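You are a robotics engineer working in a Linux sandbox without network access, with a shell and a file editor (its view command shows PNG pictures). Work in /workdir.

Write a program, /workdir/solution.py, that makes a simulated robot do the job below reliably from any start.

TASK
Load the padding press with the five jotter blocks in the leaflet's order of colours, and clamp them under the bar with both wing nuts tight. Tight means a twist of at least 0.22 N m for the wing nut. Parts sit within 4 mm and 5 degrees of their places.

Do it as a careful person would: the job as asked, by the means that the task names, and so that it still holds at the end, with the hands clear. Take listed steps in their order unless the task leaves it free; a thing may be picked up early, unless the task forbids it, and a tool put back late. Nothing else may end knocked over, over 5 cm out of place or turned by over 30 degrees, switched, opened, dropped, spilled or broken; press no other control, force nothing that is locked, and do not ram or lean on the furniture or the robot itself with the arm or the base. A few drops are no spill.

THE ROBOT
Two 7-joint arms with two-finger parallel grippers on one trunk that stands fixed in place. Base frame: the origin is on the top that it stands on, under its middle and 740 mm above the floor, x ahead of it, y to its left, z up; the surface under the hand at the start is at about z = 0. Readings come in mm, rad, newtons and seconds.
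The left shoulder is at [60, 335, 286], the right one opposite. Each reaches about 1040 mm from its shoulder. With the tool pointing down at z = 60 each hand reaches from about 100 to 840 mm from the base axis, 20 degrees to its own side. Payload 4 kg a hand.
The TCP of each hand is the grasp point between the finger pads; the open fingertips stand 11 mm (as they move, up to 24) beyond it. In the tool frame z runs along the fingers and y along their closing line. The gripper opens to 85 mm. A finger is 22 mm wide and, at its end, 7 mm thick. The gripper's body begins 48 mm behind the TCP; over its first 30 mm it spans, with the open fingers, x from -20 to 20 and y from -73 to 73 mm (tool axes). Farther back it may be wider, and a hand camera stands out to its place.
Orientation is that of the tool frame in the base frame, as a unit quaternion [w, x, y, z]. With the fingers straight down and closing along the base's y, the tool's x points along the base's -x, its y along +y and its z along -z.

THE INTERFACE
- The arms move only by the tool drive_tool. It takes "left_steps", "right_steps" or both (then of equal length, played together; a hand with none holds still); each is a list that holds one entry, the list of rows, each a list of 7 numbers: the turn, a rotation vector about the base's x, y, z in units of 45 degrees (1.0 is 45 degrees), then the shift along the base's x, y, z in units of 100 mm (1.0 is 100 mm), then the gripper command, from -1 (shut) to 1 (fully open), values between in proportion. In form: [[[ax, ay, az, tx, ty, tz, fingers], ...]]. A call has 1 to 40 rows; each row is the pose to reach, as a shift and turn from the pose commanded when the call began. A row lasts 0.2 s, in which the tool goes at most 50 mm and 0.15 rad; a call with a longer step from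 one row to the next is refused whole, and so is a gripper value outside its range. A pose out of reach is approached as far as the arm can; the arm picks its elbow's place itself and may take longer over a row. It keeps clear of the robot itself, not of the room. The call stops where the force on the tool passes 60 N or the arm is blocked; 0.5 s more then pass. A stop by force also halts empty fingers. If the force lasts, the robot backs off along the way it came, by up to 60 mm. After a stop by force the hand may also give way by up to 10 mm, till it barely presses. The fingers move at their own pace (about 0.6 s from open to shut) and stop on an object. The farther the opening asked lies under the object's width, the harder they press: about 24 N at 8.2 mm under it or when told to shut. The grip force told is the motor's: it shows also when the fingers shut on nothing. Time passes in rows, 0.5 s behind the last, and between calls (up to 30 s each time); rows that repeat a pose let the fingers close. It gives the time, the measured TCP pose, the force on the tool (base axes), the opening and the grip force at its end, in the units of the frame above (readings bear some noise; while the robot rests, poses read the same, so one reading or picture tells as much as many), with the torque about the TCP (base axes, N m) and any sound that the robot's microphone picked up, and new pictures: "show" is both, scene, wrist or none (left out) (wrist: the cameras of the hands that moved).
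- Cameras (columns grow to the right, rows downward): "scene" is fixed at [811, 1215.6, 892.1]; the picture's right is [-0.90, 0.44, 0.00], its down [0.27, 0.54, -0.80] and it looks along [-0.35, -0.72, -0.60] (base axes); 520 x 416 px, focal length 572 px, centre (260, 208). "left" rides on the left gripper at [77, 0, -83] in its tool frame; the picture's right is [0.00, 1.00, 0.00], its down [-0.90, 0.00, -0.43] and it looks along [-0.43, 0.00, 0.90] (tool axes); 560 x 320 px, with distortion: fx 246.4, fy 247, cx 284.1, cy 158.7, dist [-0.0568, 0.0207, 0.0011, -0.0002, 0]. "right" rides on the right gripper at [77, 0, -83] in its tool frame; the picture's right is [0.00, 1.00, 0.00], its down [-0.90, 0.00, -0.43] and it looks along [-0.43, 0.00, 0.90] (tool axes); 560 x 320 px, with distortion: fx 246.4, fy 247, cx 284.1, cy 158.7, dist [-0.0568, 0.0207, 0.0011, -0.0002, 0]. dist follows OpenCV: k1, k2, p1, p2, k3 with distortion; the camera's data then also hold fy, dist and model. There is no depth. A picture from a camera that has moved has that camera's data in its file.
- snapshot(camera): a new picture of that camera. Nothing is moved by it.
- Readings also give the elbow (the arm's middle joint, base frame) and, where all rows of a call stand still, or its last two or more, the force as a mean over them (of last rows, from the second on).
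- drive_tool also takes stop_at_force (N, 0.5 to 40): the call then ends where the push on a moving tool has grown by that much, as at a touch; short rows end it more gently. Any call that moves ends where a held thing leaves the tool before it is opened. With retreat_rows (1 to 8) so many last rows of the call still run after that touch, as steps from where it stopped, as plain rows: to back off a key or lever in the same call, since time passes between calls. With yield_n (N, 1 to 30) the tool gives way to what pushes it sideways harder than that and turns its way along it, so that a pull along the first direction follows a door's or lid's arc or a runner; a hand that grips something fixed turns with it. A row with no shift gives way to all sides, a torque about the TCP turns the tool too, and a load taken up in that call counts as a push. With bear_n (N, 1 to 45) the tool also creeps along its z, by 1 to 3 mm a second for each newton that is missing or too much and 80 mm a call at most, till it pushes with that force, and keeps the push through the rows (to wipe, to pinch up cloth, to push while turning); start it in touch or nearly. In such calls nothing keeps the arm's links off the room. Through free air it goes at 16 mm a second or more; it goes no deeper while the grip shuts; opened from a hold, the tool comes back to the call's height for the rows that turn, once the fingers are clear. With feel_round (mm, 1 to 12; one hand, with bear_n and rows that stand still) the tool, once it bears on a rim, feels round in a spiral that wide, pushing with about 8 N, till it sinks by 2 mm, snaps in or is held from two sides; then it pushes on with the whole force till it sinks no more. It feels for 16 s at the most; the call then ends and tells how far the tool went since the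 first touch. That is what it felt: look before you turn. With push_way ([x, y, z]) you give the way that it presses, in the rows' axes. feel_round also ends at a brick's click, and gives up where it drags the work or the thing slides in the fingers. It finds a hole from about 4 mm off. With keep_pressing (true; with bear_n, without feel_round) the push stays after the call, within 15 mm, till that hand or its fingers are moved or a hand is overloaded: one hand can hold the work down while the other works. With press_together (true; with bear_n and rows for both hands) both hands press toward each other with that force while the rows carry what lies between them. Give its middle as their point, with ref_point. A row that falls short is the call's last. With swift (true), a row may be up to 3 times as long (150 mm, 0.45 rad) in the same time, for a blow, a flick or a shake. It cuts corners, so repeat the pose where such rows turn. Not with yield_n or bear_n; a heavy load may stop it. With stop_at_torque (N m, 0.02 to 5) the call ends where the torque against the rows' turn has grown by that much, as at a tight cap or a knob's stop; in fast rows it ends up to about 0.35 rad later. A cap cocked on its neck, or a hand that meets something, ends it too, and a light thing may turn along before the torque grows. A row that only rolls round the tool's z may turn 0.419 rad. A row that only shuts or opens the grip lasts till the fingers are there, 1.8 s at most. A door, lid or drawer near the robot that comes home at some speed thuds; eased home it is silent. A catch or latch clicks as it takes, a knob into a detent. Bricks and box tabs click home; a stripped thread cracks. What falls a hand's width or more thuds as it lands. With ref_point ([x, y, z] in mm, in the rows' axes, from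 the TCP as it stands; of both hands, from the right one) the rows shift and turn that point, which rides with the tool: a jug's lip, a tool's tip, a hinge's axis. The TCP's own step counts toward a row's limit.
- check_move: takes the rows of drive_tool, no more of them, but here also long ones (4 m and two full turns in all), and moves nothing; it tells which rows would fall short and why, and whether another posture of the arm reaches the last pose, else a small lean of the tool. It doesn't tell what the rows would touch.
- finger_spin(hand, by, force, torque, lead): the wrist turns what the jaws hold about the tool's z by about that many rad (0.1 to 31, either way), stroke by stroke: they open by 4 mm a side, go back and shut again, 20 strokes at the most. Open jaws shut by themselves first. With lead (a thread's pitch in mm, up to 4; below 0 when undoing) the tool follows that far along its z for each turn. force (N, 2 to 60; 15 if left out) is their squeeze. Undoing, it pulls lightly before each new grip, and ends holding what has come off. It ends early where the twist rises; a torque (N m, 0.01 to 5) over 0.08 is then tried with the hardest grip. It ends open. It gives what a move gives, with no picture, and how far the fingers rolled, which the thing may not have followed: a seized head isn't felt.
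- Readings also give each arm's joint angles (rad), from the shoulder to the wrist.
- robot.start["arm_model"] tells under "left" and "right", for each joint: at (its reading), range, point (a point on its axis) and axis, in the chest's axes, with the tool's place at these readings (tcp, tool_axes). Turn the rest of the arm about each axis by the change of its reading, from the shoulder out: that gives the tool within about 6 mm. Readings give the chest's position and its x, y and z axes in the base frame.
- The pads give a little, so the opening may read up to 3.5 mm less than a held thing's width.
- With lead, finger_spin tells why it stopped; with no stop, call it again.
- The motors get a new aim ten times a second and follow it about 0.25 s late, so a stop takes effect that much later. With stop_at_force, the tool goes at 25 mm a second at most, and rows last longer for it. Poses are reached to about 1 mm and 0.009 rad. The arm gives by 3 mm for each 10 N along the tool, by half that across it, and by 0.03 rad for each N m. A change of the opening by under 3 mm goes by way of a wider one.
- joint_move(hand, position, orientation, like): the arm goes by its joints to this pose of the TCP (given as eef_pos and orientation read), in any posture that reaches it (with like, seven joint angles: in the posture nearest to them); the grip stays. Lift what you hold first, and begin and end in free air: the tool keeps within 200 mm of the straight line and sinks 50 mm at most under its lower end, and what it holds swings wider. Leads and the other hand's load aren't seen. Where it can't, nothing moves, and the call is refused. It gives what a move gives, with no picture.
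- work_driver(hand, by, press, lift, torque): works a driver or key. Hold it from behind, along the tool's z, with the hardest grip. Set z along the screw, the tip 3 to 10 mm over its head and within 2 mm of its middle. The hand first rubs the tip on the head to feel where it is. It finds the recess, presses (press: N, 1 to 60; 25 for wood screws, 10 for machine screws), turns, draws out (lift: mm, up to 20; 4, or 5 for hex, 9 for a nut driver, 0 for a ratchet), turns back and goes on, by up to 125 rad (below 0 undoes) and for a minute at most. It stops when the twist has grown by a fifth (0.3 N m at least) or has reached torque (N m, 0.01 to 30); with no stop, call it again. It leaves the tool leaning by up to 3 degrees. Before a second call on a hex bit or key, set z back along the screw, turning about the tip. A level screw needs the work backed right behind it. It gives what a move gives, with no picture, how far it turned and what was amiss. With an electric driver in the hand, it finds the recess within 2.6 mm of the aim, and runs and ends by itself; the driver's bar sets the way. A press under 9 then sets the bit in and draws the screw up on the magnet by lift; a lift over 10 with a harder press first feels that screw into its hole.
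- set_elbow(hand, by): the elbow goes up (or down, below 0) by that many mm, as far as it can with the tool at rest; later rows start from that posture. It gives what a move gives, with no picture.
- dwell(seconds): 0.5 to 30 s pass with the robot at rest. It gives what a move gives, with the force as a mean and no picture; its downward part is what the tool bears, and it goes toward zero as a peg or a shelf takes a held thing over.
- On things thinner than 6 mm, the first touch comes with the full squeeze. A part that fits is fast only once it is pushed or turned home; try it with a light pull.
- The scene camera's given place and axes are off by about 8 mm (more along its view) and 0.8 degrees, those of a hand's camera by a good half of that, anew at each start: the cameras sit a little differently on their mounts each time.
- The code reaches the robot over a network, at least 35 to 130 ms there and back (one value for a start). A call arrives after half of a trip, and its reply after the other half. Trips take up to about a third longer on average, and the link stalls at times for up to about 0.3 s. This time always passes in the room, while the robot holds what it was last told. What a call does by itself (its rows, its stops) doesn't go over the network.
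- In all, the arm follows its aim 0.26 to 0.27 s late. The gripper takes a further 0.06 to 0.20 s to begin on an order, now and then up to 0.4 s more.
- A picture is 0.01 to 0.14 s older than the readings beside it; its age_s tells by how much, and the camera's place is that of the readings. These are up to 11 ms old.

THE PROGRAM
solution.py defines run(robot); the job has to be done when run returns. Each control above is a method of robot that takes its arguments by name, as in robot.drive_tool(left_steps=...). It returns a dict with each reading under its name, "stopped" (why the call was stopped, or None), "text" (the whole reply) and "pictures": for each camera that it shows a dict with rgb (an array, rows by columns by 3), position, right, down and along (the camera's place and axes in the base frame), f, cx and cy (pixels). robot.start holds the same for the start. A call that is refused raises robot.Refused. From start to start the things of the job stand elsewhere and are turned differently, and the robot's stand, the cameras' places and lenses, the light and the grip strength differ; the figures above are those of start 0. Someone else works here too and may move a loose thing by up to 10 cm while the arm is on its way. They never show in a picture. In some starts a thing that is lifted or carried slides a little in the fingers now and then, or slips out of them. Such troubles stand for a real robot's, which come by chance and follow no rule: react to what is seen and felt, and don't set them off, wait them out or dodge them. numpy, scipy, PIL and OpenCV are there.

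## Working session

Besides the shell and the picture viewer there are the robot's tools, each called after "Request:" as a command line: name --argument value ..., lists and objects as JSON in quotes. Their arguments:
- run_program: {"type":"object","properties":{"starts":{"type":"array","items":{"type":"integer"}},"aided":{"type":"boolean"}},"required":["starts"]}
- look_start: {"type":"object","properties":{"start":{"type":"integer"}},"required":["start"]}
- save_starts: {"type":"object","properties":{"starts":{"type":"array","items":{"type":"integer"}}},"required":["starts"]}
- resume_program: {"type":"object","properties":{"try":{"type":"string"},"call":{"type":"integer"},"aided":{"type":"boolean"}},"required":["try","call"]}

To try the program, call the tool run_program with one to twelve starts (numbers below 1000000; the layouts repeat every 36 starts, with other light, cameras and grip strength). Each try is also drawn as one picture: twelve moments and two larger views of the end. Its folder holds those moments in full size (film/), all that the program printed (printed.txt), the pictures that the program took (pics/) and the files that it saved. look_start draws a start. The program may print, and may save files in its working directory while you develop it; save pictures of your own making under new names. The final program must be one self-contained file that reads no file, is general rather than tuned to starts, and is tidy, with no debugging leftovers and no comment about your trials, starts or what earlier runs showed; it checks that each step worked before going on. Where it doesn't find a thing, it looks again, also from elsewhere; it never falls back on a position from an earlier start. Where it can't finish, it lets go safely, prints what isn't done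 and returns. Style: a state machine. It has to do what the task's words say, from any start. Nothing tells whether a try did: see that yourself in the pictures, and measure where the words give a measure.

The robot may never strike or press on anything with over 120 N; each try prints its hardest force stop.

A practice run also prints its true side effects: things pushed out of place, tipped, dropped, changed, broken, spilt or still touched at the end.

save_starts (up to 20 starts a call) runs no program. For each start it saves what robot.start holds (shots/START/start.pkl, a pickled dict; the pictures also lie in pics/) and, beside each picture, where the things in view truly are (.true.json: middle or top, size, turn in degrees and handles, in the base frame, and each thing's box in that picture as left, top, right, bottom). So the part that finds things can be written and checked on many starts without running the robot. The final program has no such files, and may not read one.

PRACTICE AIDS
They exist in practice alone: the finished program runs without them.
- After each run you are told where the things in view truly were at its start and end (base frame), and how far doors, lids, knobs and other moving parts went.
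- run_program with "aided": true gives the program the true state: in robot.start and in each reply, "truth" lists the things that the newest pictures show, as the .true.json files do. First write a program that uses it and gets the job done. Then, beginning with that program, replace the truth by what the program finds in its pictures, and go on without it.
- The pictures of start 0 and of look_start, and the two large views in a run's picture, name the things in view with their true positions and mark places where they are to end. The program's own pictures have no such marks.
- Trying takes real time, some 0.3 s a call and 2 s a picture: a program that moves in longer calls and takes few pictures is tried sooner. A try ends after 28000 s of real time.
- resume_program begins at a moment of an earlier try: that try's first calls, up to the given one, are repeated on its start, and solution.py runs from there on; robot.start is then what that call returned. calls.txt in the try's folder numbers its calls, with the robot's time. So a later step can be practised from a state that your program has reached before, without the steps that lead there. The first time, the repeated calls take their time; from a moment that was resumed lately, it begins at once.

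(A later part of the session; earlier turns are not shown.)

Request:
run_program --starts '[0,1,2,3]'

```text
start 0: the program ran to its end; ended at 2190 s after 1360 calls; force stops 0; side effects: none; picture: runs/017_start0/film.png
truly, at the start (base frame, mm): jotter block middle [513.0, 239.0, 8.0], turned -83.0 degrees; jotter block middle [67.0, 194.0, 8.0], turned -44.0 degrees; jotter block middle [376.0, 432.0, 8.0], turned 81.0 degrees; jotter block middle [615.0, 385.0, 8.0], turned 140.0 degrees; jotter block middle [528.0, 535.0, 8.0], turned 12.0 degrees; pressing bar middle [267.0, 22.0, 9.0], turned -178.0 degrees; wing nut middle [241.0, -149.0, 11.0], turned -87.0 degrees; leaflet middle [589.0, 5.0, 133.0], turned -145.0 degrees
truly, at the end (base frame, mm): jotter block middle [299.0, 194.0, 26.0], turned -134.0 degrees; jotter block middle [300.0, 194.0, 41.0], turned -135.0 degrees; jotter block middle [301.0, 196.0, 57.0], turned 45.0 degrees; jotter block middle [300.0, 195.0, 73.0], turned 45.0 degrees; jotter block middle [300.0, 197.0, 89.0], turned -135.0 degrees; pressing bar middle [301.0, 196.0, 106.0], turned -135.0 degrees; wing nut middle [244.0, 138.0, 127.0], turned 51.0 degrees; wing nut middle [357.0, 251.0, 126.0], turned -67.0 degrees; leaflet middle [589.0, 5.0, 133.0], turned -145.0 degrees; glue bottle middle [237.0, -477.0, 88.0], turned -135.0 degrees
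The leaflet's order: blue, green, yellow, orange, pink
Setback: the wing nut is not where it was seen.
Setback: the wing nut is not to be found.
Setback: the wing nut is not where it was seen.
Another viewpoint is tried, as joint_move was refused: it found no way there; nothing moved.
Setback: the wing nut is not to be found.
Setback: the wing nut is not to be found.
Done: the blocks are clamped under the bar, and the nuts stood 0.36 and 0.37 N m.
cpu 285 calls 1360

start 1: the program ran to its end; ended at 1032 s after 456 calls; force stops 0; side effects: none; picture: runs/017_start1/film.png
truly, at the start (base frame, mm): jotter block middle [315.0, -52.0, 8.0], turned -78.0 degrees; jotter block middle [-55.0, -239.0, 8.0], turned 9.0 degrees; jotter block middle [223.0, 86.0, 8.0], turned 47.0 degrees; jotter block middle [296.0, 256.0, 8.0], turned 115.0 degrees; jotter block middle [43.0, 159.0, 8.0], turned 29.0 degrees; pressing bar middle [218.0, -567.0, 9.0], turned -42.0 degrees; wing nut middle [290.0, -203.0, 11.0], turned -60.0 degrees; wing nut middle [-66.0, -358.0, 11.0], turned -51.0 degrees; leaflet middle [514.0, -122.0, 133.0], turned -89.0 degrees; paint brush middle [605.0, 300.0, 8.0], turned -78.0 degrees
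truly, at the end (base frame, mm): jotter block middle [173.0, -151.0, 26.0], turned -90.0 degrees; jotter block middle [174.0, -149.0, 42.0], turned 89.0 degrees; jotter block middle [174.0, -150.0, 58.0], turned -90.0 degrees; jotter block middle [176.0, -149.0, 74.0], turned -90.0 degrees; jotter block middle [175.0, -149.0, 90.0], turned -90.0 degrees; pressing bar middle [176.0, -150.0, 107.0], turned 90.0 degrees; wing nut middle [290.0, -203.0, 11.0], turned -60.0 degrees; wing nut middle [175.0, -70.0, 128.0], turned -26.0 degrees; leaflet middle [514.0, -122.0, 133.0], turned -89.0 degrees
The leaflet's order: blue, green, yellow, orange, pink
Setback: the wing nut is not where it was seen.
Setback: the wing nut is not to be found.
Setback: the wing nut is not where it was seen.
Setback: the wing nut is not to be found.
Setback: the wing nut is not where it was seen.
Setback: the wing nut is not to be found.
Setback: the wing nut is not where it was seen.
Setback: the wing nut is not to be found.
Setback: the wing nut is not where it was seen.
Setback: the wing nut is not to be found.
Not done: the wing nut is not in its place; a wing nut is not tight.
cpu 146 calls 456

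start 2: the program ran to its end; ended at 2439 s after 1763 calls; force stops 0; side effects: none; picture: runs/017_start2/film.png
truly, at the start (base frame, mm): jotter block middle [278.0, -31.0, 8.0], turned -88.0 degrees; jotter block middle [256.0, -633.0, 8.0], turned 99.0 degrees; jotter block middle [390.0, -75.0, 8.0], turned -67.0 degrees; jotter block middle [64.0, -214.0, 8.0], turned 12.0 degrees; jotter block middle [390.0, 120.0, 8.0], turned -93.0 degrees; pressing bar middle [178.0, -440.0, 9.0], turned 1.0 degrees; wing nut middle [405.0, -181.0, 11.0], turned 153.0 degrees; wing nut middle [290.0, -507.0, 11.0], turned -101.0 degrees; leaflet middle [602.0, -275.0, 133.0], turned -78.0 degrees; paint brush middle [705.0, 200.0, 8.0], turned -78.0 degrees
truly, at the end (base frame, mm): jotter block middle [273.0, -249.0, 26.0], turned -90.0 degrees; jotter block middle [275.0, -250.0, 41.0], turned 90.0 degrees; jotter block middle [274.0, -250.0, 57.0], turned -90.0 degrees; jotter block middle [274.0, -251.0, 73.0], turned 90.0 degrees; jotter block middle [274.0, -251.0, 89.0], turned -90.0 degrees; pressing bar middle [276.0, -251.0, 106.0], turned 90.0 degrees; wing nut middle [275.0, -170.0, 127.0], turned 148.0 degrees; wing nut middle [275.0, -330.0, 126.0], turned -131.0 degrees; leaflet middle [602.0, -275.0, 133.0], turned -78.0 degrees
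The leaflet's order: blue, green, yellow, orange, pink
Setback: no arm can turn the nut.
Setback: no arm can turn the nut.
Setback: no arm can turn the nut.
Setback: no arm can turn the nut.
Setback: no arm can turn the nut.
Setback: no arm can turn the nut.
Setback: no arm can turn the nut.
Setback: no arm can turn the nut.
Setback: no arm can turn the nut.
Setback: no arm can turn the nut.
Setback: no arm can turn the nut.
Setback: no arm can turn the nut.
Setback: no arm can turn the nut.
Setback: no arm can turn the nut.
Setback: no arm can turn the nut.
Setback: no arm can turn the nut.
Setback: no arm can turn the nut.
Setback: no arm can turn the nut.
Setback: no arm can turn the nut.
Setback: no arm can turn the nut.
Setback: no arm can turn the nut.
Setback: no arm can turn the nut.
Setback: no arm can turn the nut.
Setback: no arm can turn the nut.
Setback: no arm can turn the nut.
Setback: no arm can turn the nut.
Setback: no arm can turn the nut.
Setback: no arm can turn the nut.
Setback: no arm can turn the nut.
Setback: no arm can turn the nut.
Not done: a wing nut is not tight; a wing nut is not tight.
cpu 173 calls 1763

start 3: the program ran to its end; ended at 2269 s after 1450 calls; force stops 0; side effects: none; picture: runs/017_start3/film.png
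truly, at the start (base frame, mm): jotter block middle [321.0, 169.0, 8.0], turned 96.0 degrees; jotter block middle [380.0, -53.0, 8.0], turned 91.0 degrees; jotter block middle [59.0, 206.0, 8.0], turned -168.0 degrees; jotter block middle [372.0, 389.0, 8.0], turned 62.0 degrees; jotter block middle [186.0, 399.0, 8.0], turned 18.0 degrees; pressing bar middle [374.0, -225.0, 9.0], turned 51.0 degrees; wing nut middle [165.0, -277.0, 11.0], turned -107.0 degrees; wing nut middle [183.0, -346.0, 11.0], turned 110.0 degrees; leaflet middle [579.0, -24.0, 133.0], turned -90.0 degrees; paint brush middle [655.0, 450.0, 8.0], turned -78.0 degrees
truly, at the end (base frame, mm): jotter block middle [224.0, -1.0, 26.0], turned 90.0 degrees; jotter block middle [223.0, -1.0, 41.0], turned 90.0 degrees; jotter block middle [224.0, 0.0, 57.0], turned 90.0 degrees; jotter block middle [223.0, 0.0, 73.0], turned 89.0 degrees; jotter block middle [223.0, 1.0, 89.0], turned -90.0 degrees; pressing bar middle [225.0, 0.0, 106.0], turned 91.0 degrees; wing nut middle [225.0, -80.0, 127.0], turned -123.0 degrees; wing nut middle [225.0, 80.0, 126.0], turned 169.0 degrees; leaflet middle [579.0, -24.0, 133.0], turned -90.0 degrees
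The leaflet's order: blue, green, yellow, orange, pink
Setback: the wing nut slipped out of the fingers.
Setback: joint_move was refused: it found no way there; nothing moved.
Setback: the wing nut slipped out of the fingers.
Setback: no arm can turn the nut.
Setback: no arm can turn the nut.
Setback: no arm can turn the nut.
Setback: no arm can turn the nut.
Setback: no arm can turn the nut.
Setback: no arm can turn the nut.
Setback: no arm can turn the nut.
Setback: no arm can turn the nut.
Setback: no arm can turn the nut.
Setback: no arm can turn the nut.
Setback: no arm can turn the nut.
Setback: no arm can turn the nut.
Setback: no arm can turn the nut.
Setback: no arm can turn the nut.
Setback: no arm can turn the nut.
Setback: no arm can turn the nut.
Setback: no arm can turn the nut.
Setback: no arm can turn the nut.
Setback: no arm can turn the nut.
Setback: no arm can turn the nut.
Setback: no arm can turn the nut.
Setback: no arm can turn the nut.
Setback: no arm can turn the nut.
Setback: no arm can turn the nut.
Setback: no arm can turn the nut.
Setback: no arm can turn the nut.
Setback: no arm can turn the nut.
Not done: a wing nut is not tight; a wing nut is not tight.
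cpu 187 calls 1450
```

```bash
cd /workdir; grep -v '^  #' runs/017_start0/log.txt | grep -v -E 'take_stock|^known' | cut -c1-130 | awk '/STROKE/{n++; if(n%4!=1) next} {print}' | head -230
```

```text
== locate_press  call 0  t 0 
== read_leaflet  call 2  t 2 
leaflet [-102.1 244.0 0.0 | 0.0 0.0 -9.7] 1.39 {0: 'blue', 1: 'green', 2: 'yellow', 3: 'orange', 4: 'pink'}
== calibrate  call 6  t 9 
calib left [300.6 194.3 0.0 | -0.0 -0.0 -135.4] [-0.4 -1.8 7.4 | 0.0 0.1 0.3] 0.88 1184
== calibrate  call 15  t 33 
calib right [300.6 194.5 0.0 | -0.0 -0.0 -134.9] [-0.4 1.6 -10.6 | -0.4 0.1 -0.4] 0.83 1130
== survey  call 25  t 76 
== plan_fetch  call 29  t 96 blue block
plan blue block right 0.26 -8 0 1 1.0 69.0
== approach  call 29  t 96 blue block
hover [0.3 -0.9 0.0 | 0.0 0.0 0.1]
== pick  call 35  t 109 blue block
refined [0.4 -0.1 0.0 | 0.0 0.0 -0.1] 1.00 80
== seat_slab  call 41  t 118 blue block
in hand [0.2 0.0 -0.8 | -0.0 -0.6 0.0] 0.93 37
in hand [0.7 0.0 -1.4 | 0.0 -2.4 0.0] 0.58 31
lowered [-0.3 -0.6 18.7 | -0.2 -0.2 -179.8]
== check_slab  call 52  t 140 blue block
RESULT blue block [0.6 -0.6 18.0 | 0.1 -0.2 -179.3] 0.96 72 1.00
== plan_fetch  call 53  t 140 green block
plan green block right 0.26 -8 0 1 1.9 69.0
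== approach  call 53  t 140 green block
hover [1.2 0.2 0.0 | 0.0 0.0 0.1]
== pick  call 58  t 152 green block
refined [0.1 -0.2 0.0 | 0.0 0.0 -0.1] 1.00 80
== seat_slab  call 64  t 160 green block
in hand [-0.0 0.0 -0.6 | -0.0 0.6 0.0] 1.00 30
in hand [0.2 -0.0 -0.7 | 0.0 -0.9 -0.0] 1.00 32
lowered [0.3 -1.2 32.9 | -0.4 0.1 -180.0]
== check_slab  call 78  t 188 green block
RESULT green block [0.2 0.3 34.0 | 0.3 -0.2 -179.7] 0.99 79 1.00
== plan_fetch  call 79  t 188 yellow block
plan yellow block left 0 0 0 0 1.3 69.0
== approach  call 79  t 188 yellow block
hover [-0.0 -0.8 0.0 | 0.0 0.0 -0.6]
== pick  call 83  t 195 yellow block
refined [0.2 -0.0 0.0 | 0.0 0.0 0.0] 0.98 86
== seat_slab  call 89  t 205 yellow block
in hand [0.3 0.0 -0.8 | -0.0 0.3 0.0] 1.00 72
in hand [-0.0 -0.0 0.0 | 0.0 0.0 -0.0] 1.00 72
lowered [-0.8 -0.6 49.6 | 0.4 -0.1 -179.9]
== check_slab  call 101  t 226 yellow block
RESULT yellow block [-0.7 -0.3 49.7 | 0.2 0.2 -179.9] 0.94 74 0.92
== plan_fetch  call 102  t 226 orange block
plan orange block left 0 0 0 0 0.5 69.0
== approach  call 102  t 226 orange block
hover [0.1 -1.3 0.0 | 0.0 0.0 -0.3]
== pick  call 105  t 232 orange block
refined [-0.3 -0.2 0.0 | 0.0 0.0 -0.2] 0.98 86
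== seat_slab  call 111  t 240 orange block
in hand [0.4 0.0 -1.0 | -0.0 0.0 -0.0] 1.00 70
in hand [-0.0 0.0 0.1 | -0.0 0.0 0.0] 1.00 68
lowered [0.2 -0.5 65.4 | 0.0 0.0 -179.9]
== check_slab  call 124  t 261 orange block
RESULT orange block [0.5 -0.1 65.5 | 0.1 -0.3 179.9] 0.96 76 1.00
== plan_fetch  call 125  t 261 pink block
plan pink block left 0 0 0 1 0.5 69.0
== approach  call 125  t 261 pink block
hover [-1.2 0.4 0.0 | 0.0 0.0 -0.1]
== pick  call 128  t 269 pink block
refined [0.2 -0.2 0.0 | 0.0 0.0 0.1] 0.97 85
== seat_slab  call 134  t 278 pink block
in hand [-0.5 0.0 -0.9 | 0.0 0.2 -0.0] 0.98 64
in hand [0.0 0.0 0.0 | 0.0 -0.0 -0.0] 1.00 66
lowered [-0.2 -1.7 81.2 | -0.1 0.1 -0.1]
== check_slab  call 145  t 297 pink block
RESULT pink block [0.4 -1.9 81.6 | -0.2 -0.1 -0.3] 0.95 82 1.00
== plan_fetch  call 146  t 297 bar
plan bar left 0 0 0 0 0.2 62.0
== approach  call 146  t 297 bar
hover [0.4 -0.1 0.0 | 0.0 0.0 -0.4]
== pick  call 149  t 301 bar
refined [-0.2 0.0 0.0 | 0.0 0.0 0.1] 0.96 142
== seat_slab  call 155  t 310 bar
in hand [0.6 0.0 -0.8 | -0.0 0.1 -0.0] 0.60 41
in hand [0.0 -0.0 -0.1 | -0.0 -0.1 -0.0] 0.63 43
lowered [-0.3 -0.3 97.2 | -0.4 -0.2 180.0]
== check_slab  call 164  t 324 bar
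RESULT bar [-0.4 -0.3 97.1 | 0.1 -0.0 179.6] 0.86 117 1.00
== plan_fetch  call 165  t 324 wing nut
plan wing nut left 0 0 0 1 0.8 32.0
== approach  call 165  t 324 wing nut
hover [1.8 1.6 0.0 | 0.0 0.0 -0.8]
== pick  call 168  t 335 wing nut
refined [-0.0 -0.2 0.0 | 0.0 0.0 -0.2] 0.81 0.47
== start_nut  call 174  t 344 wing nut
in hand [0.2 0.0 0.0 | 0.0 -0.0 -0.0] 0.63 0.30
engage 123.4 123.4 122.0 122.0 [0.  0.9 0.1]
== turn_nut  call 186  t 376 wing nut
on stud [0.8 -0.2 0.0 | 0.0 0.0 2.5] 0.85 0.62
STROKE 80.0 h 121.39 done 3.15 twist 0.04
STROKE 80.0 h 118.89 done 3.15 twist 0.06
STROKE 80.0 h 116.39 done 3.14 twist 0.06
== plan_fetch  call 244  t 489 wing nut
plan wing nut left 0 0 0 0 1.0 32.0
== approach  call 244  t 489 wing nut
SETBACK the wing nut is not where it was seen
== back_off  call 249  t 502 wing nut
== search  call 250  t 506 wing nut
SETBACK the wing nut is not to be found
== back_off  call 283  t 626 wing nut
== search  call 283  t 626 wing nut
== plan_fetch  call 290  t 642 wing nut
plan wing nut left 0 0 0 0 0.8 32.0
== approach  call 290  t 642 wing nut
SETBACK the wing nut is not where it was seen
== back_off  call 293  t 651 wing nut
== search  call 294  t 655 wing nut
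SETBACK the wing nut is not to be found
== back_off  call 322  t 764 wing nut
== search  call 323  t 767 wing nut
SETBACK the wing nut is not to be found
== back_off  call 353  t 864 wing nut
== search  call 353  t 864 wing nut
== plan_fetch  call 374  t 924 wing nut
plan wing nut left 0 0 0 0 0.8 32.0
== approach  call 374  t 924 wing nut
hover [-0.5 -0.8 0.0 | 0.0 0.0 0.2]
== pick  call 377  t 933 wing nut
refined [0.6 0.0 0.0 | 0.0 0.0 -0.5] 0.86 0.53
== start_nut  call 383  t 943 wing nut
in hand [-0.2 0.0 0.0 | 0.0 -0.0 0.0] 0.68 0.62
engage 124.1 123.2 122.3 122.3 [-0.4 -0.3 -0.3]
== turn_nut  call 397  t 986 wing nut
on stud [0.0 0.8 0.0 | 0.0 0.0 21.7] 0.82 0.54
on stud [0.0 0.8 0.0 | 0.0 0.0 -0.0] 0.75 0.65
STROKE -80.0 h 119.79 done 3.14 twist 0.00
STROKE -80.0 h 117.29 done 3.14 twist 0.03
STROKE -80.0 h 115.10 done 1.58 twist 0.00
== turn_nut  call 482  t 1154 wing nut
on stud [0.5 -0.2 0.0 | 0.0 0.0 22.5] 0.77 0.48
on stud [0.4 -0.0 0.0 | 0.0 0.0 -1.0] 0.79 0.48
== turn_nut  call 506  t 1200 wing nut
on stud [0.4 -0.4 0.0 | 0.0 0.0 30.0] 0.68 0.46
on stud [0.2 -0.4 0.0 | 0.0 0.0 0.0] 0.76 0.30
== turn_nut  call 524  t 1230 wing nut
on stud [-0.5 0.2 0.0 | 0.0 0.0 28.5] 0.73 0.47
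on stud [-0.6 0.6 0.0 | 0.0 0.0 0.0] 0.69 0.39
STROKE 80.0 h 115.03 done 0.47 twist 0.09
== turn_nut  call 542  t 1250 wing nut
on stud [0.8 0.2 0.0 | 0.0 0.0 23.5] 0.71 0.51
on stud [1.0 -0.0 0.0 | 0.0 0.0 0.8] 0.76 0.64
== turn_nut  call 561  t 1274 wing nut
on stud [0.3 0.3 0.0 | 0.0 0.0 26.7] 0.75 0.39
on stud [-0.2 0.6 0.0 | 0.0 0.0 0.2] 0.75 0.38
== turn_nut  call 578  t 1296 wing nut
on stud [-0.9 -0.4 0.0 | 0.0 0.0 25.8] 0.74 0.55
on stud [-0.8 -0.0 0.0 | 0.0 0.0 0.0] 0.76 0.65
== turn_nut  call 597  t 1320 wing nut
on stud [0.1 0.2 0.0 | 0.0 0.0 29.2] 0.69 0.50
on stud [0.0 0.4 0.0 | 0.0 0.0 0.8] 0.77 0.30
STROKE 80.0 h 114.83 done 0.50 twist 0.10
== turn_nut  call 614  t 1342 wing nut
on stud [0.1 0.2 0.0 | 0.0 0.0 27.5] 0.71 0.47
on stud [0.2 0.2 0.0 | 0.0 0.0 0.0] 0.77 0.46
== turn_nut  call 632  t 1361 wing nut
on stud [-0.2 0.3 0.0 | 0.0 0.0 27.5] 0.70 0.43
on stud [0.0 0.8 0.0 | 0.0 0.0 1.5] 0.74 0.32
== turn_nut  call 650  t 1382 wing nut
on stud [0.3 0.2 0.0 | 0.0 0.0 28.3] 0.77 0.45
on stud [0.0 0.2 0.0 | 0.0 0.0 -0.8] 0.75 0.33
== turn_nut  call 668  t 1402 wing nut
on stud [0.3 0.3 0.0 | 0.0 0.0 29.0] 0.68 0.47
on stud [1.0 0.4 0.0 | 0.0 0.0 0.0] 0.74 0.35
STROKE 80.0 h 114.43 done 0.52 twist 0.08
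== turn_nut  call 686  t 1422 wing nut
on stud [0.1 0.2 0.0 | 0.0 0.0 30.0] 0.69 0.47
on stud [0.0 0.4 0.0 | 0.0 0.0 -0.0] 0.76 0.31
== turn_nut  call 704  t 1442 wing nut
on stud [0.3 0.3 0.0 | 0.0 0.0 27.5] 0.69 0.48
on stud [0.6 0.4 0.0 | 0.0 0.0 1.7] 0.77 0.29
== turn_nut  call 721  t 1462 wing nut
on stud [0.9 0.2 0.0 | 0.0 0.0 26.7] 0.65 0.44
on stud [0.0 0.4 0.0 | 0.0 0.0 1.7] 0.73 0.42
== turn_nut  call 739  t 1482 wing nut
on stud [-0.9 -0.2 0.0 | 0.0 0.0 26.7] 0.74 0.52
on stud [-0.8 0.2 0.0 | 0.0 0.0 1.5] 0.73 0.57
STROKE -80.0 h 114.76 done 0.57 twist 0.03
== turn_nut  call 757  t 1506 wing nut
on stud [-0.7 -0.3 0.0 | 0.0 0.0 26.7] 0.72 0.62
on stud [-0.6 -0.2 0.0 | 0.0 0.0 1.7] 0.71 0.58
== turn_nut  call 775  t 1526 wing nut
on stud [-0.9 -0.7 0.0 | 0.0 0.0 30.0] 0.71 0.55
on stud [-0.4 -0.0 0.0 | 0.0 0.0 -1.5] 0.75 0.63
== turn_nut  call 791  t 1544 wing nut
on stud [-0.8 -0.6 0.0 | 0.0 0.0 30.0] 0.72 0.59
on stud [-0.4 -0.0 0.0 | 0.0 0.0 -1.5] 0.74 0.64
== turn_nut  call 809  t 1564 wing nut
on stud [-0.5 -0.7 0.0 | 0.0 0.0 30.0] 0.71 0.57
on stud [-0.4 -0.4 0.0 | 0.0 0.0 -0.8] 0.76 0.67
STROKE -80.0 h 114.34 done 0.48 twist 0.04
== turn_nut  call 827  t 1584 wing nut
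on stud [-0.6 -0.5 0.0 | 0.0 0.0 27.5] 0.73 0.54
on stud [-0.0 0.2 0.0 | 0.0 0.0 0.8] 0.77 0.66
== turn_nut  call 843  t 1603 wing nut
on stud [-0.4 -0.4 0.0 | 0.0 0.0 30.0] 0.75 0.59
on stud [-0.4 0.0 0.0 | 0.0 0.0 -0.8] 0.77 0.70
== turn_nut  call 859  t 1621 wing nut
on stud [-0.4 -0.4 0.0 | 0.0 0.0 27.5] 0.72 0.57
on stud [-0.2 -0.0 0.0 | 0.0 0.0 0.8] 0.79 0.65
== turn_nut  call 877  t 1642 wing nut
on stud [-0.0 -0.5 0.0 | 0.0 0.0 30.0] 0.75 0.62
on stud [-0.2 -0.2 0.0 | 0.0 0.0 0.8] 0.79 0.68
STROKE -80.0 h 113.93 done 0.50 twist 0.08
== turn_nut  call 895  t 1662 wing nut
on stud [-0.3 -0.3 0.0 | 0.0 0.0 28.3] 0.75 0.58
on stud [-0.4 -0.0 0.0 | 0.0 0.0 -1.5] 0.73 0.63
== turn_nut  call 913  t 1683 wing nut
on stud [-0.2 -0.6 0.0 | 0.0 0.0 30.0] 0.73 0.55
on stud [0.0 -0.2 0.0 | 0.0 0.0 0.0] 0.75 0.63
== turn_nut  call 930  t 1702 wing nut
on stud [-0.2 -0.5 0.0 | 0.0 0.0 28.3] 0.71 0.56
on stud [-0.2 -0.2 0.0 | 0.0 0.0 0.8] 0.78 0.62
== turn_nut  call 947  t 1721 wing nut
on stud [0.4 0.2 0.0 | 0.0 0.0 29.2] 0.73 0.44
on stud [0.2 0.4 0.0 | 0.0 0.0 0.8] 0.68 0.35
STROKE 80.0 h 114.02 done 0.51 twist 0.07
== turn_nut  call 966  t 1744 wing nut
on stud [0.3 0.3 0.0 | 0.0 0.0 29.0] 0.73 0.48
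on stud [0.4 0.4 0.0 | 0.0 0.0 0.8] 0.76 0.33
== turn_nut  call 983  t 1763 wing nut
on stud [0.8 0.8 0.0 | 0.0 0.0 27.5] 0.69 0.44
on stud [0.4 0.4 0.0 | 0.0 0.0 1.5] 0.75 0.20
== turn_nut  call 999  t 1782 wing nut
on stud [0.6 0.5 0.0 | 0.0 0.0 28.3] 0.75 0.46
on stud [0.7 0.4 0.0 | 0.0 0.0 1.5] 0.73 0.28
== turn_nut  call 1016  t 1801 wing nut
on stud [0.7 0.3 0.0 | 0.0 0.0 26.7] 0.72 0.51
on stud [0.8 0.4 0.0 | 0.0 0.0 -0.8] 0.76 0.30
```

```bash
cd /workdir && awk '/#46[0-9] /,/#53[0-9] /' runs/017_start0/log.txt | cut -c1-230 | sed -n 8,75p; grep STROKE runs/017_start0/log.txt | tail -22
```

```text
  #466 1121.1 drive l [357.3 251.3 142.3] F [ 0.   0.1 -0.2] M [0.   0.01 0.02] w 51.9   
  #467 1121.9 drive l [357.7 250.1 141.1] F [ 0.4  0.6 -0.2] M [0.02 0.03 0.02] w 51.9   
  #468 1123.1 drive l [357.4 251.1 141.1] F [-0.7  3.1  0.2] M [0.01 0.03 0.03] w 16.8   
  #469 1132.1 drive l [356.7 251.  140.2] F [-1.   5.   0.4] M [0.01 0.   0.11] w 16.8   
STROKE -80.0 h 115.42 done 3.14 twist 0.09
  #470 1133.7 drive l [356.6 251.  140.2] F [1.1 0.1 0. ] M [0. 0. 0.] w 51.9   
  #471 1137.1 drive l [357.1 249.7 141.2] F [-0.7  0.  -0.4] M [0.01 0.   0.  ] w 51.9   
  #472 1137.9 drive l [356.8 251.1 141. ] F [ 0.3  1.2 -0.5] M [-0.01  0.   -0.02] w 51.9   
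  #473 1138.7 drive l [358.2 250.4 140.8] F [-0.7 -0.4  1.1] M [ 0.    0.01 -0.02] w 51.9   
  #474 1139.9 drive l [357.2 250.9 140.8] F [-1.8  3.1  0.6] M [0.1  0.04 0.02] w 16.8   
  #475 1146.7 drive l [357.5 250.2 140.6] F [-0.6  0.4 -0.7] M [0.   0.04 0.07] w 16.8  stopped in row 19 (left hand): the torque grew by the amount asked 
  #476 1147.5 drive l [357.5 250.2 140.6] F [-0.8  0.   1.1] M [ 0.01  0.   -0.03] w 16.8  stopped in row 2 (left hand): the torque grew by the amount asked 
  #477 1148.6 drive l [357.5 250.  140.5] F [ 0.6 -0.4 -0.4] M [0.03 0.02 0.06] w 16.8  stopped in row 3 (left hand): the torque grew by the amount asked 
  #478 1149.5 drive l [357.5 250.1 140.5] F [ 0.2 -0.3  0.6] M [ 0.    0.01 -0.01] w 16.8  stopped in row 2 (left hand): the torque grew by the amount asked 
  #479 1150.6 drive l [357.5 249.9 140.5] F [-0.3  0.6 -0.1] M [-0.01 -0.03 -0.04] w 16.8  stopped in row 3 (left hand): the torque grew by the amount asked 
  #480 1151.6 drive l [357.5 249.7 140.5] F [ 0.5 -0.3 -1. ] M [ 0.03  0.07 -0.02] w 16.8  stopped in row 3 (left hand): the torque grew by the amount asked 
STROKE -80.0 h 115.10 done 1.58 twist 0.00
  #481 1152.8 drive l [357.5 249.7 140.4] F [-0.5 -0.6  1. ] M [ 0.    0.01 -0.01] w 52.0   
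  #482 1154.0 drive l [356.7 251.1 185.3] F [ 0.5 -0.2  0. ] M [-0.01  0.01  0.01] w 52.0   
== take_stock  call 482  t 1154 wing nut
== turn_nut  call 482  t 1154 wing nut
  #483 1155.8 drive l [356.8 251.2 184.9] F [ 1.4  0.6 -0.5] M [-0.03  0.    0.03] w 52.0   
  #484 1157.4 joint l [356.7 251.6 255.4] F [ 0.   0.3 -0.6] M [ 0.   -0.01  0.04] w 52.0 off 0.05  
  #485 1162.1 joint l [244.3 138.  187.4] F [-0.1  0.  -0.4] M [ 0.   -0.01  0.03] w 52.0 off 0.04  
  #486 picture 92
on stud [0.5 -0.2 0.0 | 0.0 0.0 22.5] 0.77 0.48
  #487 1163.5 drive l [244.3 138.  187.3] F [-0.3  0.5  0.2] M [-0.01  0.01  0.01] w 52.0   
  #488 1165.5 joint l [243.8 138.  187. ] F [-0.3  0.1  0.1] M [-0.04  0.   -0.01] w 52.0 off 0.05  
  #489 picture 93
on stud [0.4 -0.0 0.0 | 0.0 0.0 -1.0] 0.79 0.48
  #490 1167.1 drive l [243.  139.1 143.3] F [-0.5  0.4  0. ] M [ 0.   -0.03  0.01] w 52.0   
  #491 1167.8 drive l [243.2 137.5 142.2] F [-0.5  0.1  0.4] M [-0.01 -0.01  0.02] w 52.0   
  #492 1168.6 drive l [243.3 138.9 140.8] F [ 0.4  0.2 -0.1] M [0.02 0.04 0.03] w 52.0   
  #493 1170.0 drive l [243.3 138.1 141.3] F [-0.2 -2.1 -0.4] M [-0.02 -0.01  0.  ] w 17.9   
  #494 1178.7 drive l [243.3 138.2 140.5] F [-2.3  0.5  0.7] M [ 0.   -0.02  0.  ] w 16.8   
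STROKE 80.0 h 115.76 done 3.15 twist 0.00
  #495 1179.9 drive l [243.9 137.6 140.6] F [0.  0.1 0.8] M [-0.03  0.    0.  ] w 52.0   
  #496 1183.4 drive l [244.1 137.7 141. ] F [-0.3  0.7  0.2] M [0. 0. 0.] w 52.0   
  #497 1184.2 drive l [243.3 138.1 141. ] F [ 0.8  0.1 -0.5] M [-0.02 -0.05 -0.01] w 52.0   
  #498 1185.3 drive l [243.1 138.1 141.1] F [-0.1 -0.4  1.8] M [-0.05  0.06 -0.02] w 16.5   
  #499 1192.9 drive l [244.5 138.2 140.5] F [0.7 0.1 0.3] M [0.02 0.02 0.04] w 17.0  stopped in row 35 (left hand): the torque grew by the amount asked 
  #500 1193.9 drive l [244.3 138.1 140.5] F [-0.3 -1.  -0.7] M [-0.01  0.02  0.04] w 17.0  stopped in row 2 (left hand): the torque grew by the amount asked 
  #501 1194.8 drive l [244.1 138.  140.4] F [-0.6 -0.2 -0.4] M [-0.02 -0.01  0.05] w 17.0  stopped in row 2 (left hand): the torque grew by the amount asked 
  #502 1195.7 drive l [244.1 138.  140.4] F [ 0.9 -1.3 -0.4] M [ 0.    0.03 -0.01] w 17.0  stopped in row 2 (left hand): the torque grew by the amount asked 
  #503 1196.6 drive l [244.1 138.  140.4] F [-0.7  0.3  0.2] M [-0.02  0.01  0.05] w 17.0  stopped in row 2 (left hand): the torque grew by the amount asked 
  #504 1197.4 drive l [244.1 138.  140.4] F [-0.6 -0.2 -0.1] M [ 0.02 -0.04  0.07] w 17.0  stopped in row 2 (left hand): the torque grew by the amount asked 
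STROKE 80.0 h 115.22 done 2.70 twist 0.08
  #505 1198.6 drive l [244.1 138.  140.3] F [-0.4  0.3 -0.1] M [-0.02  0.    0.01] w 52.8   
  #506 1199.8 drive l [244.5 138.1 185.6] F [ 0.1 -1.4 -0.7] M [-0.02 -0.02 -0.03] w 52.8   
== take_stock  call 506  t 1200 wing nut
== turn_nut  call 506  t 1200 wing nut
  #507 1201.5 drive l [244.6 138.  185.2] F [0.4 0.2 0. ] M [-0.04 -0.02  0.02] w 52.4   
  #508 1203.2 joint l [243.9 138.1 256. ] F [0.3 0.3 0.2] M [-0.03  0.02  0.03] w 52.7 off 0.02  
  #509 1213.1 joint l [243.9 138.1 185.8] F [0.1 0.  0.2] M [ 0.01  0.   -0.01] w 52.2 off 0.08  
  #510 picture 94
on stud [0.4 -0.4 0.0 | 0.0 0.0 30.0] 0.68 0.46
  #511 1214.5 drive l [244.  138.1 185.8] F [ 0.3 -1.   0.7] M [ 0.   -0.01  0.04] w 52.2   
  #512 1216.8 joint l [244.1 138.3 185.6] F [ 0.7  0.5 -0.2] M [ 0.    0.05 -0.01] w 52.8 off 0.10  
  #513 picture 95
on stud [0.2 -0.4 0.0 | 0.0 0.0 0.0] 0.76 0.30
  #514 1218.4 drive l [242.8 138.7 141.7] F [ 0.2  0.1 -0.4] M [-0.01  0.    0.  ] w 52.2   
  #515 1219.2 drive l [243.8 138.3 141. ] F [ 0.  -0.7  0.6] M [-0.04 -0.01 -0.01] w 52.2   
  #516 1220.4 drive l [244.  138.1 141. ] F [ 0.5 -0.6  0.6] M [ 0.07  0.04 -0.04] w 17.8   
  #517 1222.8 drive l [243.4 137.8 140.9] F [-0.9 -0.4 -0.1] M [-0.02 -0.03  0.06] w 16.7  stopped in row 7 (left hand): the torque grew by the amount asked 
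  #518 1223.6 drive l [243.3 137.8 140.9] F [-1.4 -1.1  0.3] M [-0.03  0.03  0.08] w 16.7  stopped in row 2 (left hand): the torque grew by the amount asked 
  #519 1224.5 drive l [243.4 137.8 140.9] F [-0.3 -0.7 -0.5] M [-0.01  0.03  0.07] w 16.7  stopped in row 2 (left hand): the torque grew by the amount asked 
  #520 1225.5 drive l [243.4 137.9 140.9] F [-1.2  0.4  0.6] M [ 0.04 -0.05  0.04] w 17.2  stopped in row 2 (left hand): the torque grew by the amount asked 
  #521 1226.4 drive l [243.6 137.9 140.9] F [ 0.7  0.6 -0.1] M [ 0.01 -0.04  0.03] w 17.2  stopped in row 2 (left hand): the torque grew by the amount asked 
STROKE 80.0 h 113.82 done 0.53 twist 0.05
STROKE 80.0 h 113.73 done 0.47 twist 0.08
STROKE 80.0 h 113.63 done 0.46 twist 0.15
STROKE -80.0 h 113.53 done 0.53 twist 0.03
STROKE -80.0 h 113.44 done 0.46 twist 0.08
STROKE -80.0 h 113.35 done 0.44 twist 0.30
STROKE 80.0 h 113.53 done 0.55 twist 0.27
STROKE 80.0 h 113.42 done 0.55 twist 0.31
STROKE -80.0 h 113.24 done 0.56 twist 0.12
STROKE -80.0 h 113.13 done 0.57 twist 0.21
STROKE -80.0 h 113.02 done 0.55 twist 0.17
STROKE -80.0 h 112.91 done 0.54 twist 0.18
STROKE -80.0 h 112.80 done 0.54 twist 0.19
STROKE -80.0 h 112.70 done 0.54 twist 0.23
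STROKE -80.0 h 112.59 done 0.54 twist 0.22
STROKE -80.0 h 112.49 done 0.52 twist 0.17
STROKE -80.0 h 112.38 done 0.55 twist 0.19
STROKE -80.0 h 112.27 done 0.55 twist 0.37
STROKE 80.0 h 113.30 done 0.56 twist 0.23
STROKE 80.0 h 113.20 done 0.54 twist 0.24
STROKE 80.0 h 113.09 done 0.55 twist 0.27
STROKE 80.0 h 112.98 done 0.55 twist 0.36
```

```bash
cd /workdir && tail -75 runs/017_start0/log.txt | cut -c1-150 | sed 's/(left hand): the torque grew by the amount asked/T/' | grep -v -E 'picture|take_stock' | head -60
```

```text
STROKE 80.0 h 113.30 done 0.56 twist 0.23
  #1304 2128.9 drive l [244.2 138.  139.8] F [ 0.6 -0.5  0. ] M [-0.04 -0.02 -0.01] w 52.9   
  #1305 2130.1 drive l [242.8 137.8 184.6] F [-1.   0.  -0.5] M [ 0.03 -0.01  0.01] w 52.9   
== turn_nut  call 1305  t 2130 wing nut
  #1306 2131.4 drive l [243.  137.9 184.5] F [ 0.3  1.2 -0.9] M [0.02 0.   0.01] w 52.9   
  #1307 2132.6 joint l [243.  137.9 184.5] F [0.6 0.5 0.9] M [ 0.    0.   -0.01] w 52.9 off 0.02  
on stud [1.0 0.5 0.0 | 0.0 0.0 30.8] 0.69 0.42
  #1309 2133.8 drive l [243.2 137.9 184.4] F [ 0.1  0.5 -0.1] M [0.   0.01 0.  ] w 52.9   
  #1310 2136.2 joint l [243.6 138.4 184.2] F [-0.4  0.1  0.7] M [ 0.   -0.03 -0.01] w 52.9 off 0.01  
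on stud [1.7 0.6 0.0 | 0.0 0.0 0.0] 0.72 0.19
  #1312 2137.8 drive l [242.9 137.3 139.5] F [ 0.4 -0.1 -0.2] M [ 0.01 -0.03  0.01] w 52.9   
  #1313 2138.6 drive l [244.1 138.  138.3] F [-1.   0.  -0.2] M [-0.04  0.01 -0.01] w 52.9   
  #1314 2139.3 drive l [244.2 137.9 139.4] F [-1.  -0.2  0.1] M [-0.02  0.   -0.03] w 52.9   
  #1315 2140.5 drive l [244.1 137.8 139.9] F [ 0.9 -1.2  0.4] M [-0.02  0.03  0.05] w 18.3   
  #1316 2142.7 drive l [243.8 137.7 139.8] F [ 1.7 -1.   1.1] M [0.01 0.02 0.09] w 17.2  stopped in row 8 (left hand): the torque grew by the amount a
  #1317 2143.7 drive l [244.  137.8 139.8] F [ 0.4 -0.4 -0.1] M [-0.03 -0.02  0.11] w 17.4  stopped in row 2 (left hand): the torque grew by the amoun
  #1318 2144.5 drive l [244.  137.8 139.8] F [ 0.2 -0.4  0.3] M [0.02 0.02 0.1 ] w 17.4  stopped in row 2 (left hand): the torque grew by the amount a
  #1319 2145.4 drive l [244.  137.8 139.8] F [-0.9 -0.5 -1. ] M [-0.03  0.    0.16] w 17.4  stopped in row 2 (left hand): the torque grew by the amoun
  #1320 2146.3 drive l [244.  137.8 139.8] F [-0.3 -0.2 -1.3] M [0.   0.01 0.13] w 17.4  stopped in row 2 (left hand): the torque grew by the amount a
  #1321 2147.2 drive l [244.  137.8 139.8] F [-0.4 -1.5  0.2] M [-0.04  0.    0.21] w 17.4  stopped in row 2 (left hand): the torque grew by the amoun
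STROKE 80.0 h 113.20 done 0.54 twist 0.24
  #1322 2148.4 drive l [244.  137.8 139.7] F [0.1 0.4 0.9] M [-0.03  0.02 -0.03] w 52.0   
  #1323 2149.6 drive l [245.7 137.4 185.2] F [ 0.9 -0.2  0.1] M [ 0.03 -0.01  0.05] w 52.0   
== turn_nut  call 1323  t 2150 wing nut
  #1324 2150.9 drive l [245.6 137.8 184.8] F [-0.6  1.4 -0.1] M [-0.02 -0.01 -0.01] w 52.0   
  #1325 2151.9 joint l [243.7 137.7 183.7] F [0.2 0.2 0.6] M [0.   0.02 0.01] w 52.0 off 0.10  
on stud [0.9 0.2 0.0 | 0.0 0.0 31.7] 0.57 0.43
  #1327 2153.1 drive l [243.8 137.7 183.7] F [-0.4  0.2  0. ] M [ 0.02 -0.02 -0.02] w 52.0   
  #1328 2155.5 joint l [243.2 138.1 183.6] F [-0.4 -0.5  0.7] M [ 0.   -0.01  0.02] w 52.0 off 0.07  
on stud [0.6 0.4 0.0 | 0.0 0.0 -0.8] 0.74 0.28
  #1330 2157.1 drive l [244.8 137.2 138.1] F [ 0.2 -0.4  0. ] M [-0.03  0.02  0.  ] w 52.0   
  #1331 2157.9 drive l [243.1 139.2 139.3] F [ 0.4 -0.4 -0.1] M [-0.05  0.01  0.  ] w 52.0   
  #1332 2158.7 drive l [243.  137.8 139.1] F [-0.2 -0.8  0.4] M [-0.02 -0.01  0.02] w 52.0   
  #1333 2159.8 drive l [243.2 137.1 140.3] F [ 0.  -2.2  1.6] M [-0.05  0.02  0.05] w 17.8   
  #1334 2162.1 drive l [243.9 138.1 139.8] F [-0.6 -0.6  0.3] M [0.02 0.   0.09] w 17.3  stopped in row 8 (left hand): the torque grew by the amount a
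  #1335 2163.0 drive l [243.9 138.1 139.8] F [-0.2  0.4  0.1] M [-0.01 -0.01  0.17] w 17.8  stopped in row 2 (left hand): the torque grew by the amoun
  #1336 2163.9 drive l [243.9 138.1 139.8] F [ 0.3 -0.7 -0.2] M [0.02 0.02 0.18] w 17.8  stopped in row 2 (left hand): the torque grew by the amount a
  #1337 2164.8 drive l [243.9 138.1 139.8] F [-0.3 -0.9 -0.4] M [ 0.01 -0.01  0.28] w 18.2  stopped in row 2 (left hand): the torque grew by the amoun
  #1338 2165.7 drive l [243.9 138.1 139.8] F [ 0.   0.  -0.2] M [0.02 0.01 0.24] w 18.2  stopped in row 2 (left hand): the torque grew by the amount a
  #1339 2166.6 drive l [243.9 138.1 139.8] F [-0.4  0.2  0.7] M [ 0.   -0.01  0.29] w 18.2  stopped in row 2 (left hand): the torque grew by the amoun
STROKE 80.0 h 113.09 done 0.55 twist 0.27
  #1340 2167.8 drive l [243.9 138.1 139.7] F [ 0.1  0.4 -0.2] M [-0.01  0.01  0.01] w 52.1   
  #1341 2169.0 drive l [244.3 138.1 185.4] F [-0.1  0.4  0.3] M [-0.01  0.03 -0.02] w 52.1   
== turn_nut  call 1341  t 2169 wing nut
  #1342 2170.3 drive l [244.3 138.1 185.6] F [-1.3  0.7 -0.6] M [0.03 0.   0.01] w 52.1   
  #1343 2171.3 joint l [243.6 138.3 184.1] F [ 0.1 -0.1  0.1] M [-0.02 -0.02  0.  ] w 52.1 off 0.11  
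on stud [0.7 0.4 0.0 | 0.0 0.0 32.5] 0.61 0.45
  #1345 2172.5 drive l [243.7 138.3 184.2] F [-0.6  0.1  1.4] M [-0.01  0.05  0.02] w 52.1   
  #1346 2175.0 joint l [243.6 138.1 184. ] F [ 0.5  0.2 -0.6] M [-0.03  0.02  0.01] w 52.1 off 0.07  
on stud [0.7 0.6 0.0 | 0.0 0.0 -0.8] 0.73 0.24
  #1348 2176.5 drive l [243.3 138.1 138.1] F [ 0.4 -0.2  0.9] M [-0.03 -0.03  0.  ] w 52.1   
  #1349 2177.3 drive l [244.  138.8 139.7] F [-0.1 -0.1 -0.1] M [-0.04  0.02  0.03] w 52.1   
  #1350 2178.1 drive l [244.1 137.8 138.2] F [-0.2 -1.1  0. ] M [-0.01  0.03  0.04] w 52.1   
  #1351 2179.7 drive l [243.7 137.6 139.9] F [-0.7  0.6  5.4] M [ 0.09  0.08 -0.04] w 18.1   
  #1352 2181.9 drive l [243.8 137.7 139.7] F [-0.6 -1.  -1.9] M [0.15 0.04 0.05] w 17.7  stopped in row 8 (left hand): the torque grew by the amount a
  #1353 2182.9 drive l [244.  137.8 139.7] F [ 0.2 -0.4 -1.6] M [ 0.05 -0.03  0.15] w 17.7  stopped in row 2 (left hand): the torque grew by the amoun
  #1354 2183.8 drive l [244.  137.8 139.7] F [0.6 0.  0.3] M [-0.03  0.03  0.32] w 17.7  stopped in row 2 (left hand): the torque grew by the amount a
  #1355 2184.6 drive l [244.  137.9 139.7] F [ 0.2 -0.2  0.7] M [ 0.01 -0.01  0.24] w 17.7  stopped in row 2 (left hand): the torque grew by the amoun
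  #1356 2185.5 drive l [244.1 137.9 139.7] F [-0.7 -0.5  0.2] M [-0.06  0.    0.36] w 17.7  stopped in row 2 (left hand): the torque grew by the amoun
  #1357 2186.4 drive l [244.1 137.9 139.8] F [-0.8  0.6  0.6] M [-0.03  0.03  0.4 ] w 17.9  stopped in row 2 (left hand): the torque grew by the amoun
```

```bash
cd /workdir && for k in 2 3; do echo start $k; grep -E 'STROKE|SETBACK|engage|on stud|RESULT' runs/017_start$k/log.txt | cut -c1-90 | uniq -c | awk '{printf "%s; ", $0} END{print ""}' | sed 's/  */ /g; s/STROKE//g; s/ 1 on stud \[[^|]*| [-0-9.]* [-0-9.]* / </g; s/done //g; s/twist //g' | cut -c1-2600; done
```

```text
start 2
 1 RESULT blue block [0.2 -1.1 18.0 | -0.1 0.2 179.9] 1.00 75 1.00; 1 RESULT green block [1.2 -0.5 34.1 | -0.0 0.1 179.7] 0.99 74 1.00; 1 RESULT yellow block [-0.1 -1.3 50.3 | -0.1 -0.0 179.6] 0.92 72 0.98; 1 RESULT orange block [0.6 -1.3 65.9 | 0.7 -0.2 179.8] 0.94 80 1.00; 1 RESULT pink block [-1.3 -0.9 81.8 | 0.9 0.0 179.6] 0.98 84 1.00; 1 RESULT bar [0.1 0.7 97.1 | 0.0 0.0 -180.0] 0.97 142 1.00; 1 engage 123.5 123.5 122.6 122.6 [-0.6 -0.2 0.1]; <0.8] 0.77 0.48; 1  -80.0 h 121.88 3.14 0.00; 1  -80.0 h 121.25 3.14 0.02; 1  -80.0 h 120.63 3.14 0.01; 1  -80.0 h 120.00 3.15 0.01; 1  -80.0 h 119.37 3.15 0.04; 1  -80.0 h 118.75 3.14 0.06; 1  -80.0 h 118.12 3.15 0.02; 1  -80.0 h 117.50 3.15 0.04; 1  -80.0 h 116.87 3.15 0.06; 1 engage 123.9 123.9 122.3 122.3 [-0.7 -3.3 -3.4]; <18.3] 0.83 0.57; <2.5] 0.86 0.59; 1  80.0 h 121.67 3.14 0.06; 1  80.0 h 121.05 3.14 0.00; 1  80.0 h 120.42 3.14 0.00; 1  80.0 h 119.80 3.15 0.00; 1  80.0 h 119.17 3.14 0.08; 1  80.0 h 118.55 3.14 0.00; 1  80.0 h 117.92 3.14 0.02; 1  80.0 h 117.30 3.14 0.03; 1  80.0 h 116.67 3.15 0.02; 1  80.0 h 116.05 3.14 0.04; 1  80.0 h 115.42 3.14 0.10; 1  80.0 h 115.02 2.04 0.01; <0.8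] 0.77 0.54; 1  -80.0 h 116.24 3.14 0.03; 1  -80.0 h 115.81 2.19 0.08; <29.2] 0.75 0.55; <0.2] 0.65 0.57; 1  -80.0 h 115.71 0.49 0.03; <27.5] 0.74 0.53; <0.2] 0.65 0.56; 1  -80.0 h 115.61 0.51 0.03; <29.0] 0.76 0.54; <0.8] 0.65 0.51; 1  -80.0 h 115.52 0.48 0.13; <23.5] 0.70 0.44; <-0.0] 0.69 0.30; 1  80.0 h 114.93 0.44 0.06; <24.2] 0.73 0.47; <-0.8] 0.75 0.38; 1  80.0 h 114.83 0.48 0.03; <26.0] 0.69 0.45; <0.0] 0.70 0.35; 1  80.0 h 114.73 0.50 0.08; <26.7] 0.71 0.46; <-0.0] 0.74 0.36; 1  80.0 h 114.64 0.46 0.09; <25.0] 0.71 0.41; <0.0] 0.77 0.34; 1  80.0 h 114.54 0.48 0.02; <25.0] 0.75 0.43; <0.0] 0.75 0.35; 1  80.0 h 114.45 0.46 0.08; <26.7] 0.77 0.46; <0.0] 0.74 0.29; 1  80.0 h 114.35 0.50 0.04; <26.5] 0.79 0.43; <-0.0] 0.72 0.41; 1  80.0 h 114.25 0.53 0.07; <25.8] 0.80 0.51; <-0.0] 0.75 0.45; 1  80.0 h 114.15 0.50 0.03; <27.5] 0.81 0.44; <-0.8] 0.70 0.45; 1  80.0 h 114.06 0.47 0.13; <26.7] 0.77 0.57; <-1.5] 0.68 0.51; 1  -80.0 h 115.43 0.44 0.11; <25.8] 0.78 0.52; <1.7] 0.72 0.49; 1  -80.0 h 115.33 0.49 0.09; <27.5] 0.77 0.55; <-6.5] 0.62 0.37; 1  -80.0 h 115.26 0.36 0.04; <26.7] 0.77 0.56; <0.0] 0.73 0.42; 1  -80.0 h 115.17 0.46 0.12; <25.8] 0.76 0.55; <-0.0] 0.69 0.49; 1  -80.0 h 115.07 0.48 0.01; <27.5] 0.77 0.57; <0.0] 0.69 0.41; 1  -80.0 h 114.99 0.43 0.10; <25.0] 0.76 0.55; <-0.8] 0.67 0.49; 1  -80.0 h 114.89 0.49 0.02; <28.3] 0.76 0.53; <2.3] 0.73 0.43; 1  -80.0 h 114.79 0.52 0.03; <27.5] 0.76 0.55; <2.7] 0.70
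start 3
 1 RESULT blue block [1.0 -0.4 18.6 | 0.8 -0.1 -179.9] 0.99 79 0.94; 1 RESULT green block [0.7 -0.4 34.4 | 0.3 -0.2 -179.8] 1.00 80 1.00; 1 RESULT yellow block [-0.2 -0.3 50.5 | -0.1 -0.0 -0.1] 0.94 75 0.85; 1 RESULT orange block [-0.2 -1.2 66.5 | -0.4 0.2 180.0] 0.96 77 1.00; 1 RESULT pink block [-0.1 -0.7 82.4 | -0.3 0.0 0.4] 0.95 83 1.00; 1 RESULT bar [-0.1 0.3 97.1 | -0.2 -0.2 -179.7] 0.92 138 1.00; 1 SETBACK the wing nut slipped out of the fingers; 1 engage 123.2 123.2 121.9 122.0 [-2. -1.5 0.9]; <-1.7] 0.87 0.61; 1  80.0 h 121.37 3.15 0.00; 1  80.0 h 120.75 3.14 0.01; 1  80.0 h 120.12 3.14 0.00; 1  80.0 h 119.50 3.14 0.05; 1  80.0 h 118.87 3.15 0.02; 1  80.0 h 118.25 3.15 0.02; 1  80.0 h 117.62 3.14 0.02; 1  80.0 h 117.00 3.15 0.07; 1 SETBACK joint_move was refused: it found no way there; nothing moved; 1 SETBACK the wing nut slipped out of the fingers; 1 engage 123.3 123.3 121.3 121.4 [ 0.5 -2.4 -0.7]; <21.7] 0.76 0.54; <0.8] 0.85 0.66; 1  -80.0 h 120.78 3.15 0.00; 1  -80.0 h 120.15 3.14 0.00; 1  -80.0 h 119.53 3.14 0.00; 1  -80.0 h 118.91 3.14 0.00; 1  -80.0 h 118.28 3.15 0.04; 1  -80.0 h 117.65 3.14 0.02; 1  -80.0 h 117.03 3.14 0.06; 1  -80.0 h 116.40 3.14 0.03; 1  -80.0 h 115.78 3.14 0.00; 1  -80.0 h 115.15 3.14 0.04; 1  -80.0 h 114.53 3.14 0.05; 1  -80.0 h 114.07 2.32 0.00; <3.3] 0.86 0.54; 1  80.0 h 116.37 3.14 0.10; 1  80.0 h 115.75 3.15 0.06; 1  80.0 h 115.32 2.14 0.11; <23.3] 0.73 0.48; <1.5] 0.75 0.46; 1  -80.0 h 113.97 0.50 0.11; <28.3] 0.79 0.56; <0.0] 0.85 0.57; 1  80.0 h 115.22 0.49 0.12; <25.8] 0.79 0.52; <0.8] 0.76 0.55; 1  -80.0 h 113.87 0.47 0.09; <25.8] 0.71 0.47; <0.8] 0.73 0.45; 1  -80.0 h 113.69 0.92 0.11; <26.7] 0.82 0.47; <1.5] 0.77 0.47; 1  -80.0 h 113.59 0.48 0.08; <28.3] 0.74 0.43; <-1.5] 0.74 0.54; 1  -80.0 h 113.49 0.50 0.09; <29.8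] 0.70 0.47; <-0.8] 0.76 0.52; 1  -80.0 h 113.40 0.48 0.06; <28.3] 0.76 0.56; <-0.8] 0.75 0.55; 1  -80.0 h 113.30 0.51 0.14; <29.8] 0.78 0.56; <-0.8] 0.81 0.41; 1  80.0 h 115.12 0.52 0.06; <29.8] 0.69 0.53; <-0.8] 0.85 0.58; 1  80.0 h 115.02 0.50 0.11; <28.3] 0.76 0.55; <0.0] 0.85 0.62; 1  80.0 h 114.92 0.50 0.12; <29.2] 0.73 0.56; <-0.8] 0.86 0.63; 1  80.0 h 114.83 0.46 0.13; <26.5] 0.70 0.58; <0.8] 0.85 0.65; 1  80.0 h 114.73 0.47 0.20; <28.3] 0.75 0.47; <0.8] 0.77 0.56; 1  -80.0 h 113.19 0.54 0.14; <32.5] 0.73 0.49; <-1.7] 0.75 0.51; 1  -80.0 h 113.08 0.54 0.16; <31.7] 0.76 0.47; <0.0] 0.75 0.51; 1  -80.0 h 112.98 0.54 0.27; <27.5] 0.71 0.61; <-0.8] 0.85 0.61; 1  80.0 h 114.63 0.53 0.22; <30.8] 0.73 0.57; <0.0] 0.83 0.65; 1  80.0 h 114.52 0.55 0.26; <31.7] 0.70 0.52; <0.0] 0.84 0.59; 1  80.
```

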